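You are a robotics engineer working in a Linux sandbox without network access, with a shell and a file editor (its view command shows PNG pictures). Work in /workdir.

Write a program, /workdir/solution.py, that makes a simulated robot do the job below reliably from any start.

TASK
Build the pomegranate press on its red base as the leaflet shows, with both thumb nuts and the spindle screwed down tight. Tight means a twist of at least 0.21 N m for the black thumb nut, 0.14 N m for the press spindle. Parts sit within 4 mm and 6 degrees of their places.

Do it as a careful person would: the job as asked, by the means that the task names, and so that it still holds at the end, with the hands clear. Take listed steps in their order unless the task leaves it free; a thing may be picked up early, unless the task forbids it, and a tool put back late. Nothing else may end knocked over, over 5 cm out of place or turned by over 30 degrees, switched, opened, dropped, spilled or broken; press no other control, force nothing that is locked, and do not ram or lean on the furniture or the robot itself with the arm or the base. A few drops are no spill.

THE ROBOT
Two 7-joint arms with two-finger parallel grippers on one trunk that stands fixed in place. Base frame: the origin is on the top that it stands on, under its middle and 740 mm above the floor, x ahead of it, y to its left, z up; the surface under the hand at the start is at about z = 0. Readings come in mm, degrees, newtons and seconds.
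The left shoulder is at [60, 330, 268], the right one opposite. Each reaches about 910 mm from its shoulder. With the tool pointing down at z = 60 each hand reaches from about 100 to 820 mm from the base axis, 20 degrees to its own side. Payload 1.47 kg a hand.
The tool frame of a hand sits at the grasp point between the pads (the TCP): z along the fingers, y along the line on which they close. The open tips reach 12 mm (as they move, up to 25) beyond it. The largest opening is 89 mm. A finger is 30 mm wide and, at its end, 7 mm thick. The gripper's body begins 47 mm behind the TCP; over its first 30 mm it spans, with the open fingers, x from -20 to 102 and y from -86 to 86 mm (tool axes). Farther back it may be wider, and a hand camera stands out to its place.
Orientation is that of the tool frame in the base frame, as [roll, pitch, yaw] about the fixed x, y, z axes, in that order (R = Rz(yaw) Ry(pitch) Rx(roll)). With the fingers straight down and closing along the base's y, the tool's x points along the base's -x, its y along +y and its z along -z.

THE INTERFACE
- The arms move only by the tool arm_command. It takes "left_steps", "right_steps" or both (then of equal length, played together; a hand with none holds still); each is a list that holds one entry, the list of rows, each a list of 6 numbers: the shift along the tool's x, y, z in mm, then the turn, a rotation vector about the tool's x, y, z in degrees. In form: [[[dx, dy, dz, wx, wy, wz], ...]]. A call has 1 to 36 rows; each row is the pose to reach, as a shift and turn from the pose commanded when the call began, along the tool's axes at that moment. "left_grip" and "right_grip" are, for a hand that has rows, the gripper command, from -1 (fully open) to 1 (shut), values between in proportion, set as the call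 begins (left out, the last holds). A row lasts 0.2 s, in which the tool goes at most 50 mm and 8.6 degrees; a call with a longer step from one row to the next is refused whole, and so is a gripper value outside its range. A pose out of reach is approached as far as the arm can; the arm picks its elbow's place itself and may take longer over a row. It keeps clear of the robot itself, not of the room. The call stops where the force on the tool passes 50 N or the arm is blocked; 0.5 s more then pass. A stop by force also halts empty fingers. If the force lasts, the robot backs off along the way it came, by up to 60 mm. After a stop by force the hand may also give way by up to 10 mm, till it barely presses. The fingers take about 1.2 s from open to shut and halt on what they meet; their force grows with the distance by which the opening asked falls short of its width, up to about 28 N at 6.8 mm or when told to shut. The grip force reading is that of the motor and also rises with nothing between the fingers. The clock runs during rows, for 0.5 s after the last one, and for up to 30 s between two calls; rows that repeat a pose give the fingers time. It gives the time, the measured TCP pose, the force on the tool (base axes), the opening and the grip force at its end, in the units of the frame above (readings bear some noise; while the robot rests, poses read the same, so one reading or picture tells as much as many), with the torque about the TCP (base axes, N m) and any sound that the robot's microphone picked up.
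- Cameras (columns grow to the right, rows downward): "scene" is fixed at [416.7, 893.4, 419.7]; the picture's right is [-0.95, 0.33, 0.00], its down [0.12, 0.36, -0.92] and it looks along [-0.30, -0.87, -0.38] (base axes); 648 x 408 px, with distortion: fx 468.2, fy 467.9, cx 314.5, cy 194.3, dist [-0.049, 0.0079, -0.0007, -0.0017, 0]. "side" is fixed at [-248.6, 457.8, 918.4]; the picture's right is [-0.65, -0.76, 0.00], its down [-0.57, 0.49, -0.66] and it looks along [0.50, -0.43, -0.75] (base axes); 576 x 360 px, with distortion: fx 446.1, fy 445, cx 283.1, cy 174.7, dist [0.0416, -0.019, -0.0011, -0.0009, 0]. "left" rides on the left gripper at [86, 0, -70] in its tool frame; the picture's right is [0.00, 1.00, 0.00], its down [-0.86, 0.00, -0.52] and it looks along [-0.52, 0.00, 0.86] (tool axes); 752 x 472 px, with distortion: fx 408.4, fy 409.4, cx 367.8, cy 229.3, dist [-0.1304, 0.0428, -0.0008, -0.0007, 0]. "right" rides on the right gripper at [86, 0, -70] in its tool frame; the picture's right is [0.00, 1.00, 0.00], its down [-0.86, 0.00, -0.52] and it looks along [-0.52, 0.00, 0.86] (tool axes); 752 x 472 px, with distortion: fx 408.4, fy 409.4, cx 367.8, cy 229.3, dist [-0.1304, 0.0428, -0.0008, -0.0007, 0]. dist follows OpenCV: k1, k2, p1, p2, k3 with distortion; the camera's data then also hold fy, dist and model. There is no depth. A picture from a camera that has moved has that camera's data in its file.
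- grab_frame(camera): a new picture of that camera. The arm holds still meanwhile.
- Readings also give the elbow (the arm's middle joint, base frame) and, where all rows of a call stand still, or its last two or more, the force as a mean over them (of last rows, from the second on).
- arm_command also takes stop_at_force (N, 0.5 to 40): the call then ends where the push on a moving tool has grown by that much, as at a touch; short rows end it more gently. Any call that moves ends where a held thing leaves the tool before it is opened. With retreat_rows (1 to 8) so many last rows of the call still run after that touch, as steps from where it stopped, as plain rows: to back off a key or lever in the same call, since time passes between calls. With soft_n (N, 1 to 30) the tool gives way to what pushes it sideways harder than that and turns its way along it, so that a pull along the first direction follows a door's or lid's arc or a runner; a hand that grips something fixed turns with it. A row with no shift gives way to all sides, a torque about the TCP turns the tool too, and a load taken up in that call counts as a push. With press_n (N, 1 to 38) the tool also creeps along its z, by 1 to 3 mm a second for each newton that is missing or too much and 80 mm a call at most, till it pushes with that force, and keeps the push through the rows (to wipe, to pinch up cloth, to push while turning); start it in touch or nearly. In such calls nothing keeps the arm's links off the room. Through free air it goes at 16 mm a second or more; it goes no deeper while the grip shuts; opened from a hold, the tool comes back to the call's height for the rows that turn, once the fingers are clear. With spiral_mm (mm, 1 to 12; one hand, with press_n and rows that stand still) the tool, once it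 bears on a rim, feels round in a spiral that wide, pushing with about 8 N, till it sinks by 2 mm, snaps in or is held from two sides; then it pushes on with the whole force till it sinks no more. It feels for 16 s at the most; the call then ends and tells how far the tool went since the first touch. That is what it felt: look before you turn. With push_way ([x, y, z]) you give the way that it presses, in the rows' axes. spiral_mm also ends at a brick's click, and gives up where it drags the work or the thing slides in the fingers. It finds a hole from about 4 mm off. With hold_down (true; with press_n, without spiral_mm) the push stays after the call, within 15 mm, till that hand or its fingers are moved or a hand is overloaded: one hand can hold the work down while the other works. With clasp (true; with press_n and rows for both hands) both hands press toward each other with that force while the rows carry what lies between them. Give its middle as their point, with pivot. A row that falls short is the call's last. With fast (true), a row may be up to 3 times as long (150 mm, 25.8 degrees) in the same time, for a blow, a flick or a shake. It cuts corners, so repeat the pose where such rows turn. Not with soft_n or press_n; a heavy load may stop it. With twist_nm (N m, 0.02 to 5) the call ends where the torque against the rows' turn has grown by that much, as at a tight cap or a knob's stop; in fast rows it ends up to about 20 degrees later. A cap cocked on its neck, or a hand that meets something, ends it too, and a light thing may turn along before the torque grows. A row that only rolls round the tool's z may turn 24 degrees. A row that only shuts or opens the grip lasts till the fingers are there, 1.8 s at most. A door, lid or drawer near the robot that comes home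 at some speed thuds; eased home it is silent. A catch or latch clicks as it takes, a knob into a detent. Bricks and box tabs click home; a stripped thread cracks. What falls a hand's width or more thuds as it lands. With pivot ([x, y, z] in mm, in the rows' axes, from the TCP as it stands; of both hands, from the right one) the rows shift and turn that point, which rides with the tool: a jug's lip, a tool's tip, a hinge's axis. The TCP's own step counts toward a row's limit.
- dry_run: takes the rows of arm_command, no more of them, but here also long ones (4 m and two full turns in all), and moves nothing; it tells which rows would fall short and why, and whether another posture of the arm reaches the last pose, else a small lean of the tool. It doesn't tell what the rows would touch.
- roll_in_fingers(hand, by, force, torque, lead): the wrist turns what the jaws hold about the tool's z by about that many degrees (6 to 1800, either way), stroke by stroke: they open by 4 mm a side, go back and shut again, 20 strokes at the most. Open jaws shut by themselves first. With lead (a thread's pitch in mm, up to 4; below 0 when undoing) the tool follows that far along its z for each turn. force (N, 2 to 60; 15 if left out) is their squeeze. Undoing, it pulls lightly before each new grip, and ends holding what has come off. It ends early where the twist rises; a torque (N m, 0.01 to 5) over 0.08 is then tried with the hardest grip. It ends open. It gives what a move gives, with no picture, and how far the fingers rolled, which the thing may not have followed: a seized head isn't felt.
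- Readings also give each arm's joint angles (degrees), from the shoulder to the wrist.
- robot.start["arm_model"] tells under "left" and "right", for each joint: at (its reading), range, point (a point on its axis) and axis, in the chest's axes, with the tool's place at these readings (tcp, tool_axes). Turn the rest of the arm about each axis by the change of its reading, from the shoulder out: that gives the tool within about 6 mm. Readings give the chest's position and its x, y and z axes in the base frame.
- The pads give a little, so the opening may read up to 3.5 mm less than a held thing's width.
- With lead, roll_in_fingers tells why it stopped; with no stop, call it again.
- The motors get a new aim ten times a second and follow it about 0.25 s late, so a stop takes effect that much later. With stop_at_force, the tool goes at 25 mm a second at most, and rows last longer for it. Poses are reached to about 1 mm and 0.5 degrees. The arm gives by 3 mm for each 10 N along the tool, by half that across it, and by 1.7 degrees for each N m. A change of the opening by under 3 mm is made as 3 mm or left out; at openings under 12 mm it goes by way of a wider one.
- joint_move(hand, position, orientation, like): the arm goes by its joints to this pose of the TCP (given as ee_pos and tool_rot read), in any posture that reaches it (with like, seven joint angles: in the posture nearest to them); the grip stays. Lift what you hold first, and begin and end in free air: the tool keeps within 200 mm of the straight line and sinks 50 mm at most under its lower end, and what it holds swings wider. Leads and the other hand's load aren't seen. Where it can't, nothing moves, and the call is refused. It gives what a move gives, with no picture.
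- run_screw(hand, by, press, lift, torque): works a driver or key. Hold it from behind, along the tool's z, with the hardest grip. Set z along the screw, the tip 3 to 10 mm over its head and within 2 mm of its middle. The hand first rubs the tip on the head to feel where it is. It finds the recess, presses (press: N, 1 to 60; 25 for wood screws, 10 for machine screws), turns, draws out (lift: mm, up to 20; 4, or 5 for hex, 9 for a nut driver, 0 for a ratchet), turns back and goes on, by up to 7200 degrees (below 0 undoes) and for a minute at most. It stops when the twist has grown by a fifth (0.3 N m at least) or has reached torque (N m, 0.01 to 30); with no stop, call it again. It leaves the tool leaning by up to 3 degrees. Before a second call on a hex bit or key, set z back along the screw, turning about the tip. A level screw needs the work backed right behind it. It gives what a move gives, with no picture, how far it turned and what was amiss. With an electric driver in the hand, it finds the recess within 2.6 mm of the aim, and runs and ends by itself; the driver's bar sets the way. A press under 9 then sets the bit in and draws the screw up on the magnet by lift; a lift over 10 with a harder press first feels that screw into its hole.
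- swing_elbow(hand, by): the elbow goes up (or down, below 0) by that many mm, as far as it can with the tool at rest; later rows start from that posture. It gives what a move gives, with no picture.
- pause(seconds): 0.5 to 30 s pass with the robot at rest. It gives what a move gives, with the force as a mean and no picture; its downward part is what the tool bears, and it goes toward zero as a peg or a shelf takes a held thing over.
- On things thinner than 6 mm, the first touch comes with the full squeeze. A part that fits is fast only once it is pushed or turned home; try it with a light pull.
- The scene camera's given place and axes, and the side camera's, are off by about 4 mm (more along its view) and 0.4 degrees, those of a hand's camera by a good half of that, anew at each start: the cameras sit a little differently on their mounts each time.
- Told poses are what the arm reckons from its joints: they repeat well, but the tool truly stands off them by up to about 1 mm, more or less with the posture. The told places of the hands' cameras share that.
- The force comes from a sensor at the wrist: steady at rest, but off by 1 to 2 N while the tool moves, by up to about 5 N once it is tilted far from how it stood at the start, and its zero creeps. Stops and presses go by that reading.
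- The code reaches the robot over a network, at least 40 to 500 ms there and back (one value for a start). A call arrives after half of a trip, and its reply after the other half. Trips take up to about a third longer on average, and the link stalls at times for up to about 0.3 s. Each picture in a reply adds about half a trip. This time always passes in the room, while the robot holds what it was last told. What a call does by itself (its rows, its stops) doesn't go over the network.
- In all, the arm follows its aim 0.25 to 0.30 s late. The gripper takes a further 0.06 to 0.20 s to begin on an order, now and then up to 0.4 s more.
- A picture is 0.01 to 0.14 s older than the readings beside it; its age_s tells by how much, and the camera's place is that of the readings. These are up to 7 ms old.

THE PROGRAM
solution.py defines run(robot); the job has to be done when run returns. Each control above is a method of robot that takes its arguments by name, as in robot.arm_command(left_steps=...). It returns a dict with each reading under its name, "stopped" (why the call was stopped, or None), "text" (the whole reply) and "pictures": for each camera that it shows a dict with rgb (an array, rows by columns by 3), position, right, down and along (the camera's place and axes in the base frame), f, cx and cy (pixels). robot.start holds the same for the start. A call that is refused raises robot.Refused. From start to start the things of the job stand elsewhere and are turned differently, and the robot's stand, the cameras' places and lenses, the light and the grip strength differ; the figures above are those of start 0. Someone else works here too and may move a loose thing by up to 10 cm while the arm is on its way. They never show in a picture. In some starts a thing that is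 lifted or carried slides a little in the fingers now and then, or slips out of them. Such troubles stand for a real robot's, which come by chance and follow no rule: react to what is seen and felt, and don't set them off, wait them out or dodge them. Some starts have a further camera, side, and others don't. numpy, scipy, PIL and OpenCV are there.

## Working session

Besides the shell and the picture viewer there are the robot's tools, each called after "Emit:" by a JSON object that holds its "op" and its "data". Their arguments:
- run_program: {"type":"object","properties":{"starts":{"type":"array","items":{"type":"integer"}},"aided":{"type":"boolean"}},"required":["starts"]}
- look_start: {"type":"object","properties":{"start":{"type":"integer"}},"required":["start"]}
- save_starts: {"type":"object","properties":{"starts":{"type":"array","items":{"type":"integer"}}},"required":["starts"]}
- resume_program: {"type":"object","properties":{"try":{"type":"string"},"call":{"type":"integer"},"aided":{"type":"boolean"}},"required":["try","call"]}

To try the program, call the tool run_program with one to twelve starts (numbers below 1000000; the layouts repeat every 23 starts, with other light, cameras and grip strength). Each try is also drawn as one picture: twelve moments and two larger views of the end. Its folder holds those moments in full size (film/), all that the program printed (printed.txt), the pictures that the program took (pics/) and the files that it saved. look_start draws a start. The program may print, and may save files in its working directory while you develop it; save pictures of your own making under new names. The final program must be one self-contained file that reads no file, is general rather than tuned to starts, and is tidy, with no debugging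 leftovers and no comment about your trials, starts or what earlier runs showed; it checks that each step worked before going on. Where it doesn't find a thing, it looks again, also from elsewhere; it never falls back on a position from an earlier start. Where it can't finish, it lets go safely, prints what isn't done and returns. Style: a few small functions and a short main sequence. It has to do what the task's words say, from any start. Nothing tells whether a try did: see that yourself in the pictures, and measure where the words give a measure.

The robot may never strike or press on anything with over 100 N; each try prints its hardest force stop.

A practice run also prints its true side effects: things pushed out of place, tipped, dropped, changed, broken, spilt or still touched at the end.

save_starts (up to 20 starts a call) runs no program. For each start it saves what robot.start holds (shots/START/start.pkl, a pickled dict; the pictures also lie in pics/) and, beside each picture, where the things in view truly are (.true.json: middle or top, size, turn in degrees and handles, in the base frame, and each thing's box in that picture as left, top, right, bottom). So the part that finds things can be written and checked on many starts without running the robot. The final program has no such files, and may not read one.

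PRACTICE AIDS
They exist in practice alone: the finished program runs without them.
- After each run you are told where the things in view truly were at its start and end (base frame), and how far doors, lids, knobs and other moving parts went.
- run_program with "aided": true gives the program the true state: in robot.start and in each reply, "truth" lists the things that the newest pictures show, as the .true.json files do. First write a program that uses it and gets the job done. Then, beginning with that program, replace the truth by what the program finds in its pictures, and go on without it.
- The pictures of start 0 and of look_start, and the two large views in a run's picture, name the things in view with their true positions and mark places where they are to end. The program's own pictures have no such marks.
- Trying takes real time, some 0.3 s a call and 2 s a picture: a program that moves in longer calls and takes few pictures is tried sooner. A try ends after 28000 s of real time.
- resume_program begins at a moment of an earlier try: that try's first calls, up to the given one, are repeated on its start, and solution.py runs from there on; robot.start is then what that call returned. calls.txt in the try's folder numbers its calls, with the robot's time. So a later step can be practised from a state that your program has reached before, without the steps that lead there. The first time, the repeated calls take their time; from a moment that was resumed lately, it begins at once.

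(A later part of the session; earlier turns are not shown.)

```bash
cd /workdir && cat src/e_arm.py src/f_bench.py
```

```text
# ---------------------------------------------------------------- the arms

PARKED = {'left': pointing_down(165, 715, 330, 165), 'right': pointing_down(400, -520, 330, 60)}
CLEAR_HEIGHT, CLEAR_RADIUS = 290, 490


class Arm:
    def __init__(self, robot, side):
        self.robot, self.side, self.reading = robot, side, robot.start
        model, chest = robot.start['arm_model'][side], np.array(robot.start['chest position'])
        self.model_angles, self.model_tool = np.array(model['at']), np.array(model['tool_axes']).T
        self.model_points, self.model_tcp = model['point'] + chest, model['tcp'] + chest
        self.model_axes = model['axis'] / norm(model['axis'], axis=1)[:, None]
        self.shoulder, self.sense = self.model_points[0, :2], np.sign(self.model_axes[0, 2])
        self.aim, self.mount, self.wood, self.mishaps = self.pose, None, None, []

    def read(self, name):
        return self.reading[f'{self.side}_{name}']

    @property
    def pose(self):
        return pose(*self.read('ee_pos'), *self.read('tool_rot'))

    @property
    def wrist(self):
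        """The last joint's angle; it grows as the hand screws something in."""
        return self.sense * self.read('joint angles')[6]

    @property
    def force(self):
        return np.array(self.read('contact_force'))

    def mishaps_near(self, T):
        return sum(apart(T, P) < 45 and abs(wrap(heading(T) - heading(P))) < 40 for P in self.mishaps)

    def polar(self, T):
        x, y = T[:2, 3] - self.shoulder
        return np.hypot(x, y), np.degrees(np.arctan2(y, x))

    def forward(self, angles):
        """The tool's place and rotation, and a point on and the direction of each joint's axis."""
        R, shift, points, axes = np.eye(3), np.zeros(3), [], []
        turns = Rotation.from_rotvec(self.model_axes * (angles - self.model_angles)[:, None], degrees=True).as_matrix()
        for point, axis, turn in zip(self.model_points, self.model_axes, turns):
            points.append(R @ point + shift)
            axes.append(R @ axis)
            shift, R = R @ (point - turn @ point) + shift, R @ turn
        return R @ self.model_tcp + shift, R @ self.model_tool, np.array(points), np.array(axes)

    def angles_for(self, T):
        """Joint angles for a hand pose with the elbow straight up, or None."""
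        bearing = self.polar(T @ pose(z=-270))[1]
        angles = np.array([self.sense * bearing, -20, 0, 120, 0, 70, self.sense * wrap(bearing - heading(T) + 180)])
        for _ in range(25):
            tcp, R, points, axes = self.forward(angles)
            error = np.r_[(T[:3, 3] - tcp) / 300, Rotation.from_matrix(T[:3, :3] @ R.T).as_rotvec()]
            if norm(error) < 1e-3:
                return np.r_[angles[:6], wrap(angles[6])]
            J = np.vstack([np.cross(axes, tcp - points).T / 300, axes.T]) * (1, 1, 0, 1, 1, 1, 1)
            step = np.degrees(J.T @ np.linalg.solve(J @ J.T + 1e-4 * np.eye(6), error))
            angles += step * min(1, 25 / abs(step).max())
        return None

    def slack(self, T):
        """How many degrees the joints have to spare at a hand pose; below 0 if it is out of reach."""
        q = self.angles_for(T)
        if q is None:
            return -99
        return min(4 * (181 - q[3]), q[3] - 25, 100 - abs(q[4]), q[5] - 12, 160 - q[5], 165 - abs(q[6]))

    def follow(self, path, **options):
        """Goes through the poses and tells whether it got to the last one."""
        for i in range(0, len(path), 36):
            rows = [to_row(inv(self.aim) @ T).tolist() for T in path[i:i + 36]]
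            self.reading = self.robot.arm_command(**{f'{self.side}_steps': [rows]}, **options)
            self.aim = path[i:i + 36][-1]
            if self.reading['stopped'] or 'out of reach' in self.reading['text']:
                self.aim = self.pose
                return False
        return True

    def move(self, T, step=35, **options):
        start, row = self.aim, to_row(inv(self.aim) @ T)
        n = int(max(norm(row[:3]) / step, norm(row[3:]) / 8)) + 1
        arrived = self.follow([between(start, T, (k + 1) / n) for k in range(n)], **options)
        if "row's line" in (self.reading['stopped'] or '') and norm(row[:3]) > 2:
            self.aim = between(start, T, to_row(inv(start) @ self.pose)[:3] @ row[:3] / (row[:3] @ row[:3]))
        return arrived

    def roll(self, angle, step, **options):
        n = int(np.ceil(abs(angle) / step))
        return self.follow([self.aim @ pose(yaw=angle * (k + 1) / n) for k in range(n)], **options)

    def arcs(self, T):
        """Some ways round the shoulder to a hand pose that leans as the hand does now."""
        start, end = np.array([*self.polar(self.aim), self.aim[2, 3], 0]), np.array([*self.polar(T), T[2, 3], 0])
        twist = wrap(heading(T) - heading(self.aim)) - (end[1] - start[1])
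        angles = self.angles_for(T)
        end[3] = twist + 360 * round((self.wrist - (0 if angles is None else self.sense * angles[6]) - twist) / 360)
        middle = (start + end)[:3] / 2
        for stops in ([], [(*middle, 0)], [(*middle, end[3])], [(380, *start[1:]), (380, *end[1:])]):
            path = []
            for a, b in zip([start, *stops], [*stops, end]):
                radial, bearing, up, turn = np.subtract(b, a)
                n = int(max(abs(bearing + turn) / 8, norm([radial, np.radians(bearing) * max(a[0], b[0]), up]) / 35)) + 1
                for r, bearing, z, turn in np.linspace(a, b, n + 1)[1:]:
                    path.append(pose(yaw=bearing - start[1] + turn) @ self.aim)
                    path[-1][:3, 3] = *(self.shoulder + direction(bearing) * r), z
            yield path

    def swing(self, T, obstacles):
        """Goes round the shoulder to a hand pose, by the way that leaves most room."""
        boxes = hand_boxes(self.read('grip_width'))
        path = max(self.arcs(T), key=lambda way: min(min(self.slack(P), clearance(P, boxes, obstacles), 12) for P in way))
        return self.follow(path) and self.move(T)

    def drawn_in(self, T):
        """A hand pose made so high and near the shoulder that a swing from there passes over everything."""
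        radius, bearing = self.polar(T)
        return pose(*direction(bearing) * min(0, CLEAR_RADIUS - radius), max(0, CLEAR_HEIGHT - T[2, 3])) @ T

    def is_at(self, T):
        return norm(to_row(inv(self.aim) @ T)) < 3

    def move_joints(self, T):
        angles = self.angles_for(T)
        like = {} if angles is None else {'like': np.r_[angles[:6], angles[6].clip(-170, 170)].tolist()}
        turn = Rotation.from_matrix(T[:3, :3]).as_euler('xyz', degrees=True)
        try:
            self.reading = self.robot.joint_move(hand=self.side, position=T[:3, 3].tolist(),
                                                 orientation=turn.tolist(), **like)
            self.aim = self.pose if self.reading['stopped'] else T
        except self.robot.Refused:
            self.swing(T, np.zeros((0, 3)))

    def jump(self, T):
        """Takes the empty hand from one pose high above the table to another."""
        if self.is_at(T):
            return
        for go, P in (self.move, self.drawn_in(self.aim)), (self.move_joints, self.drawn_in(T)), (self.move, T):
            if not self.is_at(P):
                go(P)
            if norm(self.pose[:3, 3] - P[:3, 3]) > 15:
                raise Trouble(f'the {self.side} arm did not get where it was sent')

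    def grip(self, opening):
        self.follow([self.aim], **{f'{self.side}_grip': float(np.clip(1 - 2 * opening / 89, -1, 1))})

    def settle(self):
        """In free air, draws the assumed aim toward where the hand has come to rest."""
        self.aim = between(self.aim, self.pose, .5)

    def look(self):
        """Lets the arm settle and takes a picture. The first must show the open fingers over the table."""
        self.reading = self.robot.pause(seconds=.5)
        self.settle()
        picture, opening = self.robot.grab_frame(camera=self.side)['pictures'][self.side], self.read('grip_width')
        if self.mount is None:
            self.mount = camera_mount(picture, opening)
        view = View(picture, self.pose, self.mount, opening)
        if self.wood is None:
            self.wood = view.table_colour()
        view.wood = self.wood
        return view


# ---------------------------------------------------------------- the bench

SURVEY = {'right': [(220, 0, 150), (420, 0, 130), (230, -200, 150), (380, -300, 90)],
          'left': [(220, 130, 180), (420, 150, 180), (350, 370, 180)]}
SURVEY_SHIFTS = [(0, 0), (45, 40), (-30, -45)]
SEARCH_ORDER = [BRIDGE, CROSSBAR, SPOUT, BASKET, BLACK, BRASS, PLUNGER, NUT, SPINDLE, BEAKER]
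ACROSS, ASLANT = (90, -90, 60, -60), (45, -45, 135, -135)
TRUNK = np.vstack([post(0, 0, 58, 0, 80), post(35, 0, 42, 0, 115), post(0, 0, 30, 0, 500)])


class Bench:
    """The two arms and what is known to stand on the table."""

    def __init__(self, robot):
        self.arms = [Arm(robot, 'right'), Arm(robot, 'left')]
        self.todo, self.base, self.built, self.loose = list(STEPS), None, [], []
        self.surveys, self.leaflet_foot = 0, 0
        self.inspector = None       # the arm that measured the press last

    def other(self, arm):
        return self.arms[arm is self.arms[0]]

    def use(self, arm):
        """Sends the other arm out of the way."""
        self.other(arm).jump(PARKED[self.other(arm).side])

    def things(self):
        return [self.base, *self.built, *self.loose]

    def parts(self, shape):
        return [thing for thing in self.loose if thing.shape is shape]

    def needed(self, shape):
        return sum(step.shape is shape for step in self.todo)

    def seat(self, step):
        return self.base.pose @ pose(step.along, 0, step.seat)

    def obstacles(self, arm):
        """Points that this arm has to keep clear of."""
        leaflet = [(self.leaflet_foot + .72 * z, self.base.pose[1, 3] + aside, z + 5)
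                   for z in range(0, 270, 15) for aside in range(-280, 270, 20)]
        columns = [post(*arm.shoulder, 60, 0, 330), post(*self.other(arm).shoulder, 145, 0, 700)]
        return np.vstack([TRUNK, leaflet, *columns, *map(surface, self.things())])

    def move_press(self, shift):
        for thing in [self.base, *self.built]:
            thing.pose = shift @ thing.pose

    def check_press(self, views):
        """Refines where the press is, by its crossbar once that is on, and tells whether it is still about there."""
        mark = next((thing for thing in self.built if thing.shape is CROSSBAR), self.base)
        T, quality = fit_placed(views, mark.shape, mark.pose, [thing for thing in self.built if thing is not mark])
        if quality > SEEN:
            self.move_press(T @ inv(mark.pose))
        return quality > SEEN

    def find_press(self, views):
        found = find(views, BASE, 1, [])
        if not found:
            raise Trouble('the base is not in sight')
        poses = [pose(*found[0].pose[:2, 3], yaw=heading(found[0].pose) + yaw) for yaw in (0, 180)]
        self.base = self.base or Thing(BASE, poses[0])
        self.move_press(min(poses, key=lambda T: abs(wrap(heading(T) - heading(self.base.pose)))) @ inv(self.base.pose))

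    def survey(self):
        """Looks over the table with both hands, from other places each time, and finds the base and loose parts."""
        dx, dy = SURVEY_SHIFTS[self.surveys % len(SURVEY_SHIFTS)]
        self.surveys, self.inspector, views = self.surveys + 1, None, []
        for arm in self.arms[::-1]:
            self.use(arm)
            for x, y, yaw in SURVEY[arm.side]:
                arm.jump(pointing_down(x + dx, y + dy, 300, yaw, 25))
                views.append(arm.look())
        if not (self.base and self.check_press(views)):
            self.find_press(views)
        self.loose = []
        for shape in filter(self.needed, SEARCH_ORDER):
            self.loose += find(views, shape, self.needed(shape), self.things())
        self.loose += find(views, CROWN, 2, self.things())
        # The leaflet leans back from behind the farthest thing in front of the base.
        x, y = self.base.pose[:2, 3]
        ahead = [thing.pose[0, 3] for thing in self.loose if abs(thing.pose[1, 3] - y) < 190]
        self.leaflet_foot = max(self.leaflet_foot, max([x + 100, *ahead]) + 35)

    def look_at_press(self, arm, yaws):
        self.use(arm)
        poses = [pointing_down(*self.base.pose[:2, 3], 300, heading(self.base.pose) + yaw, 8) for yaw in yaws]
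        arm.jump(max(poses, key=lambda T: min(arm.slack(T), 10)))
        return arm.look()

    def inspect(self, arm):
        """Measures the press with the hand that is to work on it."""
        if self.inspector is not arm and not self.check_press([self.look_at_press(arm, ACROSS)]):
            raise Trouble('the press is not where it was')
        self.inspector = arm
```

```bash
cd /workdir && cat src/g_job.py; cat dev/hooks.py; cat dev/build.sh
```

```text
# ---------------------------------------------------------------- planning a grasp

def carry_height(grasp):
    return max(230 + grasp[2, 3], 255)


def roomiest(arm, poses, opening, obstacles, top, wrist=None):
    """The score and index of the hand pose with most room that the arm can reach, also from the height top."""
    boxes, best = hand_boxes(opening), (-np.inf, None)
    for room, k in sorted(((clearance(T, boxes, obstacles), k) for k, T in enumerate(poses)), reverse=True):
        if room <= max(best[0], -8):
            break
        slack = min(arm.slack(poses[k]), arm.slack(at_height(poses[k], top)))
        if slack > 0:
            off = 0 if wrist is None else abs(arm.sense * arm.angles_for(poses[k])[6] - wrist)
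            best = max(best, (room + .4 * min(0, slack - 15) - .2 * off - 6 * arm.mishaps_near(poses[k]), k))
    return best


def grasp_options(bench, step, part, arm):
    """Ways for this arm to take the part and to turn it on its seat, each as (score, grasp, yaw on the base)."""
    obstacles = bench.obstacles(arm)
    turns = (0, 180) if step.shape in BARS else range(0, 360, 10)
    for lean in step.leans:
        grasps = [pointing_down(0, 0, step.grip_height, yaw, lean) @ inv(pads(step.width))
                  for yaw in step.yaws or range(0, 360, 10)]
        top = carry_height(grasps[0])
        for group in [[grasp] for grasp in grasps] if step.yaws else [grasps]:
            taking, k = roomiest(arm, [part.pose @ grasp for grasp in group], step.width + step.play, obstacles, top)
            if k is None:
                continue
            poses = [bench.seat(step) @ pose(yaw=yaw) @ group[k] for yaw in turns]
            placing, i = roomiest(arm, poses, step.width + 10, obstacles, top, -130 if step.pitch else None)
            if step.pitch:
                placing = min(placing, *(clearance(T, hand_boxes(step.width), obstacles) for T in poses[::2]))
            if i is not None:
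                yield min(taking, placing + 8) - .1 * abs(lean) + (arm is bench.inspector), group[k], turns[i]


# ---------------------------------------------------------------- handling one part

class Job:
    """One go at fitting a part to the press."""

    def __init__(self, bench, step):
        if not bench.parts(step.shape):
            raise Trouble('it is not in sight')
        self.bench, self.step = bench, step
        self.part = min(bench.parts(step.shape), key=lambda thing: apart(thing.pose, bench.seat(step)))
        bench.loose.remove(self.part)
        options = [(*option, arm) for arm in bench.arms if bench.other(arm).polar(self.part.pose)[0] > 270
                   for option in grasp_options(bench, step, self.part, arm)]
        if not options:
            raise Trouble('there is no room for the hand')
        _, self.grasp, self.yaw, self.arm = max(options, key=lambda option: option[0])
        self.top = carry_height(self.grasp)
        self.held = None            # the part's pose in the tool frame while it is gripped
        self.place = None           # the pose that it is to have, as seen from above
        self.fitted = False

    @property
    def level(self):
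        """The height of the held part's underside."""
        return (self.arm.pose @ self.held)[2, 3]

    @property
    def slant(self):
        return tilt(self.arm.pose @ self.held)

    def goal(self, z):
        """The hand pose that has the part upright over its seat, with its underside at height z."""
        return at_height(self.place, z) @ inv(self.held)

    def gripping(self):
        return abs(self.arm.read('grip_width') - self.step.width) < 4.5

    def measure(self):
        """Looks how the part lies in the fingers now, and returns the view."""
        view = self.arm.look()
        if not self.gripping():
            raise Trouble('it is not in the fingers')
        T, quality = fit_held(view, self.step.shape, view.hand @ self.held, view.hand @ pads(self.step.width))
        if quality > SEEN:
            self.held = inv(view.hand) @ T
        return view

    def take(self):
        """Comes down over the part, looking again at each stage, and grips it."""
        arm, part, step = self.arm, self.part, self.step
        arm.jump(at_height(part.pose @ self.grasp, self.top))
        arm.grip(step.width + step.play)
        for above in (step.shape.height - step.grip_height + 55, 28, 0):
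            if not arm.move(raised(part.pose @ self.grasp, above), stop_at_force=7):
                raise Trouble('something is in the way of the hand')
            T, quality = fit_upright([arm.look()], step.shape, part.pose, self.bench.things())
            if quality < SEEN:
                raise Trouble('it is not where it was')
            part.pose = T
        arm.move(part.pose @ self.grasp)
        arm.grip(0)
        if not self.gripping():
            raise Trouble('the fingers missed it')
        self.held = inv(self.grasp)

    def sidestep(self):
        """The shift that lets hand and part rise with most room, for they may be under the arm's own shoulder."""
        arm, obstacles = self.arm, self.bench.obstacles(self.arm)
        corners = surface(Thing(self.step.shape, np.eye(4)))
        box = np.column_stack([corners.min(0).clip(None, 0), corners.max(0)]).reshape(1, 6)
        shoulder, boxes = np.vstack([obstacles, post(*arm.shoulder, 90, 130, 350)]), hand_boxes(self.step.width)

        def room(shift):
            way = [at_height(shift @ arm.aim, z) for z in np.linspace(arm.aim[2, 3] + 30, self.top, 6)]
            return min(min(clearance(T @ self.held, box, shoulder), clearance(T, boxes, obstacles), arm.slack(T), 10)
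                       for T in way) - norm(shift[:3, 3]) / 20

        return max([pose()] + [pose(*direction(a) * d) for a in range(0, 360, 45) for d in (25, 50)], key=room)

    def lift(self):
        arm = self.arm
        if not (arm.move(raised(arm.aim, 35), step=10) and arm.move(raised(self.sidestep() @ arm.aim, 30))
                and arm.move(at_height(arm.aim, self.top))):
            raise Trouble('lifting it was stopped')
        self.measure()
        if self.slant > 10 or arm.pose[2, 3] - self.level > self.grasp[2, 3] + 4.5:
            raise Trouble('it has slid in the fingers')

    def carry(self):
        """Takes the part over its seat and measures, in one picture, both it and what it goes onto."""
        arm, bench, onto = self.arm, self.bench, self.step.onto
        self.place = at_height(bench.seat(self.step), 0) @ pose(yaw=self.yaw)
        if not arm.swing(at_height(self.place @ self.grasp, self.top), bench.obstacles(arm)):
            raise Trouble('carrying it was stopped')
        view = self.measure()
        if self.slant > 10:
            raise Trouble('it has tipped in the fingers')
        if onto:
            guess = next((thing.pose for thing in bench.built if thing.shape is onto), self.place)
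            others = [thing for thing in bench.built if thing.shape is not onto]
            T, quality = fit_placed([view], onto, guess, [Thing(self.step.shape, view.hand @ self.held), *others])
            if quality < SEEN:
                raise Trouble('the press is not where it was')
            self.place = pose(*T[:2, 3], yaw=heading(T if onto is BASE else self.place))

    def align(self):
        """Brings the part upright and centred just above its entry."""
        for _ in range(3):
            if not self.arm.move(self.goal(self.step.entry + 10), stop_at_force=7):
                raise Trouble('something is in the way over the press')
            self.measure()
            off = to_row(inv(self.place) @ self.arm.pose @ self.held)
            if norm(off[:2]) < 1 and norm(off[3:]) < .8:
                return

    def feel_round(self, z):
        """Slides the part in a small spiral, pressing it lightly on the edge that it has met at height z."""
        self.arm.move(self.goal(z + 1))
        spiral = [pose(*direction(30 * k) * (.4 + .04 * k)) @ self.goal(z - 1.2) for k in range(36)]
        self.arm.follow(spiral, stop_at_force=6)

    def enter(self, z):
        """Lowers the part past an edge to height z. A bar that catches at one end tips rather than pushes back."""
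        bar = self.step.shape in BARS
        for _ in range(3):
            went = self.arm.move(self.goal(z), stop_at_force=5)
            if bar or not went:
                self.measure()
            if went and not (bar and self.slant > 1.3):
                return True
            self.feel_round(self.level + bar * ROD * np.radians(self.slant))
        return False

    def set_down(self, idle):
        """Lowers the part the rest of the way, yielding if it binds, and tells whether it rests at its height."""
        arm, rest = self.arm, self.step.rest
        for _ in range(4):
            if self.level > rest + 20:
                arm.move(raised(arm.aim, rest + 5 - self.level), stop_at_force=10)
            if arm.move(raised(arm.aim, rest - 7 - self.level), stop_at_force=5):
                return False
            if abs(self.level - rest) < 2.2:
                return True
            arm.move(raised(arm.aim, 1.5))
            arm.move(pose(*((arm.force - idle)[:2] / 4).clip(-1, 1)) @ arm.aim)
            self.measure()
        return False

    def insert(self):
        """Puts the part onto its rods or into its hole. The rods have a second edge a little below their tips."""
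        step = self.step
        stages = sorted({max(step.entry - depth, step.rest + 3) for depth in (6, 13)}, reverse=True)
        for _ in range(4):
            self.align()
            idle = self.arm.force
            if all(map(self.enter, stages)) and self.set_down(idle) and (not step.pitch or self.start_thread()):
                return
            if not self.arm.move(raised(self.arm.aim, step.entry + 10 - self.level), stop_at_force=20):
                raise Trouble('it is stuck part way')
        raise Trouble('it does not go into its place')

    def turn_about_part(self, angle, **options):
        centre = pose(*(self.arm.aim @ self.held)[:2, 3])
        turns = np.linspace(0, angle, int(abs(angle) / 8) + 2)[1:]
        return self.arm.follow([centre @ pose(yaw=-a) @ inv(centre) @ self.arm.aim for a in turns], **options)

    def start_thread(self):
        """Gives the first turn under a light push, and tells whether the thread then holds against a pull."""
        arm, start = self.arm, self.arm.wrist
        downward = arm.pose[:3, :3].T @ (0, 0, -1)
        self.turn_about_part(100 - start, press_n=4, push_way=downward.tolist(), twist_nm=.2)
        arm.aim = at_height(arm.aim, arm.pose[2, 3] - 2.5)
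        pressed = arm.pose[2, 3]
        arm.move(raised(arm.aim, 6), step=2)
        if arm.pose[2, 3] - pressed < 1.5:
            return arm.move(raised(arm.aim, -3.5))
        arm.move(raised(arm.aim, 5))
        self.turn_about_part(start - arm.wrist)
        return False

    def regrip(self, z):
        """Takes a new, upright grip half a turn back, and returns the torque sensor's zero."""
        arm = self.arm
        arm.grip(self.step.width + 14)
        arm.roll(-180, 22.5)
        arm.settle()
        self.held = inv(self.grasp)
        arm.move(pointing_down(*self.place[:2, 3], z + self.grasp[2, 3], heading(arm.aim)))
        zero = arm.read('ft_torque')[2]
        arm.grip(0)
        if not self.gripping():
            raise Trouble('the fingers lost it on its thread')
        return zero

    def wrench(self, zero):
        """Turns on in small steps while the twist lasts, and tells whether it has reached the step's torque."""
        arm, twists = self.arm, [0]
        while arm.wrist < 155 and (len(twists) < 5 or max(twists[-3:]) > .08):
            arm.roll(3 if twists[-1] < .17 else 1.5, 3)
            twists.append(arm.read('ft_torque')[2] - zero)
            if twists[-1] > self.step.torque:
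                return True
        return False

    def screw_down(self):
        arm, step = self.arm, self.step
        turned, zero, tight = 220, 0, False
        while not tight:
            if turned > 2 * THREAD_TURN:
                raise Trouble('it does not come tight')
            if arm.wrist > 20:
                zero = self.regrip(max(step.seat, step.rest - step.pitch * turned / 360))
            start, far = arm.wrist, turned < THREAD_TURN - 500
            if not arm.roll(max(90 - start, 30), 22.5 if far else 5, twist_nm=.2 if far else .1):
                if not arm.reading['stopped']:
                    raise Trouble('the hand cannot turn it there')
                tight = self.wrench(zero)
            turned += max(arm.wrist - start, 30)
        if turned < THREAD_TURN - 700:
            raise Trouble('it binds before it is down')

    def release(self):
        """Lets go and takes the hand straight up."""
        arm = self.arm
        if self.held is not None:
            self.part.pose, self.held = arm.pose @ self.held, None
            arm.grip(self.step.width + (6 if self.step.shape is PLUNGER else 10))
        if arm.aim[2, 3] < CLEAR_HEIGHT - 3:
            arm.move(raised(arm.aim, 30), step=15)
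            arm.move(at_height(arm.aim, max(arm.aim[2, 3], CLEAR_HEIGHT)))
        arm.grip(89)

    def put_back(self):
        """After trouble, returns the part, if it is still held and comes free, to where it was taken from."""
        arm, origin = self.arm, self.part.pose
        arm.mishaps.append(arm.pose)
        if self.held is not None and self.gripping():
            back = origin @ (inv(self.held) if tilt(origin @ self.grasp @ self.held) < 15 else self.grasp)
            arm.move(at_height(arm.aim, self.top), stop_at_force=20)
            if not arm.reading['stopped']:
                arm.swing(at_height(origin @ self.grasp, self.top), self.bench.obstacles(arm))
                arm.move(raised(back, 50), stop_at_force=8)
                arm.move(raised(back, -3), stop_at_force=6)
        self.release()

    def run(self):
        self.bench.inspect(self.arm)
        self.take()
        self.lift()
        self.carry()
        self.insert()
        if self.step.pitch:
            self.screw_down()
        self.release()
        self.fitted = True

    def check(self):
        """Looks whether the part has stayed in its place, and then counts it as part of the press."""
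        bench, step = self.bench, self.step
        guess = pose(*bench.seat(step)[:3, 3], yaw=heading(self.part.pose))
        for yaws in ACROSS, ASLANT:
            view = bench.look_at_press(self.arm, yaws)
            self.part.pose, quality = fit_placed([view], step.shape, guess, bench.things())
            if quality > SEEN and apart(self.part.pose, guess) < 3.5:
                bench.built.append(self.part)
                bench.inspector = self.arm if yaws is ACROSS and bench.check_press([view]) else None
                return
        raise Trouble('it does not sit in its place')


# ---------------------------------------------------------------- the main sequence

def fit_part(bench, step):
    """Fits one part, looking over the whole table again whenever something goes wrong."""
    job = None
    for attempt in range(6):
        try:
            if attempt or not bench.parts(step.shape):
                bench.survey()
            if not (job and job.fitted and len(bench.parts(step.shape)) < bench.needed(step.shape)):
                job = Job(bench, step)
                job.run()
            job.check()
            return True
        except Trouble as trouble:
            print(f'{step.shape.name}: {trouble}')
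            if job:
                job.put_back()
    return False


def run(robot):
    bench = Bench(robot)
    while bench.todo and fit_part(bench, bench.todo[0]):
        print(f'{bench.todo.pop(0).shape.name}: in place')
    for arm in bench.arms:
        with suppress(Trouble):
            arm.jump(PARKED[arm.side])
    print('Not done: ' + ', '.join(step.shape.name for step in bench.todo) if bench.todo else 'The press is built.')


# ======== dev hooks
import pickle, sys, time, traceback
np.set_printoptions(precision=1, suppress=True, linewidth=250)
LOG = []; _out = open('trace.txt', 'w'); _print = print
def tr(*a): _print(*a, file=_out, flush=True)
def print(*a): tr('#####', *a, round(time.time() - _W0)); _print(*a)
def _who(n=2):
    f = sys._getframe(n); o = []
    while f and len(o) < 2:
        if f.f_code.co_name not in ('move', 'follow', 'roll', 'g', 'look', '<lambda>', 'fit_upright', 'fit_shape', 'fit_placed'): o.append(f.f_code.co_name)
        f = f.f_back
    return '<'.join(o)
_W0 = time.time()
def _show(s, tag):
    r = s.reading
    if r['t'] > 2700: raise SystemError('too long')
    if 'out of reach' in r['text']: tr([l for l in r['text'].split('\n') if 'out of reach' in l])
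    r = s.reading; ex = r['stopped'] or ('OUT OF REACH' if 'out of reach' in r['text'] else '')
    snd = [l for l in r['text'].split('\n') if 'sound' in l.lower() or 'heard' in l.lower()]
    tr(f"  {tag} t={r['t']} {s.side[0]}", s.pose[:3, 3], round(heading(s.pose), 1), 'w', s.read('grip_width'), 'F', s.read('contact_force'), 'M', s.read('ft_torque'), np.round(s.read('joint angles')).astype(int).tolist(), str(ex)[:150], *snd)
def _wrap(cls, name, after):
    f = getattr(cls, name) if cls else globals()[name]
    def g(*a, **k):
        w = _who(); r = f(*a, **k); after(w, r, *a, **k); return r
    setattr(cls, name, g) if cls else globals().__setitem__(name, g)
_wrap(Arm, 'follow', lambda w, r, s, *a, **k: _show(s, w))
_wrap(Arm, 'move_joints', lambda w, r, s, *a, **k: _show(s, 'joints ' + w))
_lf = open('log.pkl', 'wb')
def _flush():
    if LOG and LOG[-1]: pickle.dump(LOG[-1], _lf); LOG[-1] = None
def _look(w, v, s):
    _flush()
    LOG.append(dict(tag=w, hand=s.side, pic=v.lens, pos=s.read('ee_pos'), rpy=s.read('tool_rot'), w=s.read('grip_width'), truth=s.reading.get('truth'), fits=[]))
    tr(f'  look {len(LOG) - 1}', w, s.pose[:3, 3])
_wrap(Arm, 'look', _look)
def _truth(shape, T):
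    key = {'base': 'press base', 'juice beaker': 'beaker'}.get(shape.name, shape.name)
    ts = [t for t in LOG[-1]['truth'] or [] if key in t['name']]
    if not ts: return ''
    c = apply(T, np.array([0, 0, shape.height / 2])); t = min(ts, key=lambda t: norm(c - t['centre']))
    return f"true-> {np.array(t['centre']) - c} tilt {t['tilt']} yaw {t['yaw']}"
def _fit(w, r, views, shape, guess, *a):
    T, q = r; LOG[-1]['fits'].append((shape.name, T, guess, q))
    tr(f'    fit {w} {shape.name} q={q:.2f}', T[:3, 3], f'yaw {heading(T):.1f} tilt {tilt(T):.1f} moved', T[:3, 3] - guess[:3, 3], to_row(inv(guess) @ T)[3:], _truth(shape, T))
_wrap(None, 'fit_shape', _fit); _wrap(None, 'fit_held', _fit)
_wrap(Job, '__init__', lambda w, r, s, *a: tr('== ', s.step.shape.name, s.arm.side, 'grasp yaw', round(heading(s.grasp)), 'lean', round(tilt(s.grasp @ pose(pitch=180))), 'goal yaw', s.yaw))
_wrap(Job, 'enter', lambda w, r, s, z: tr('    ENTER to', round(z, 1), 'level', round(s.level, 1), r))
_wrap(Job, 'feel_round', lambda w, r, s, z: tr('    FEEL at', round(z, 1), 'level', round(s.level, 1), 'slant', round(s.slant, 1)))
_wrap(Job, 'set_down', lambda w, r, s, z: tr('    DOWN rest', round(s.step.rest, 1), 'level', round(s.level, 1), r))
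_wrap(Job, 'start_thread', lambda w, r, s: tr('    THREAD', r))
_wrap(Job, 'wrench', lambda w, r, s, z: tr('    WRENCH', r, 'twist', round(s.arm.read('ft_torque')[2] - z, 3), 'turned', round(sys._getframe(2).f_locals.get('turned', 0))))
_run = run
def run(robot):
    t0 = time.process_time()
    try: _run(robot)
    except Exception: tr(traceback.format_exc()); raise
    finally:
        _flush(); _lf.close(); tr('cpu', time.process_time() - t0)
#!/bin/bash
cd /workdir; cat src/*.py > solution.py; [ "$1" = final ] || cat dev/hooks.py >> solution.py; python3 -m py_compile solution.py; wc -l solution.py
```

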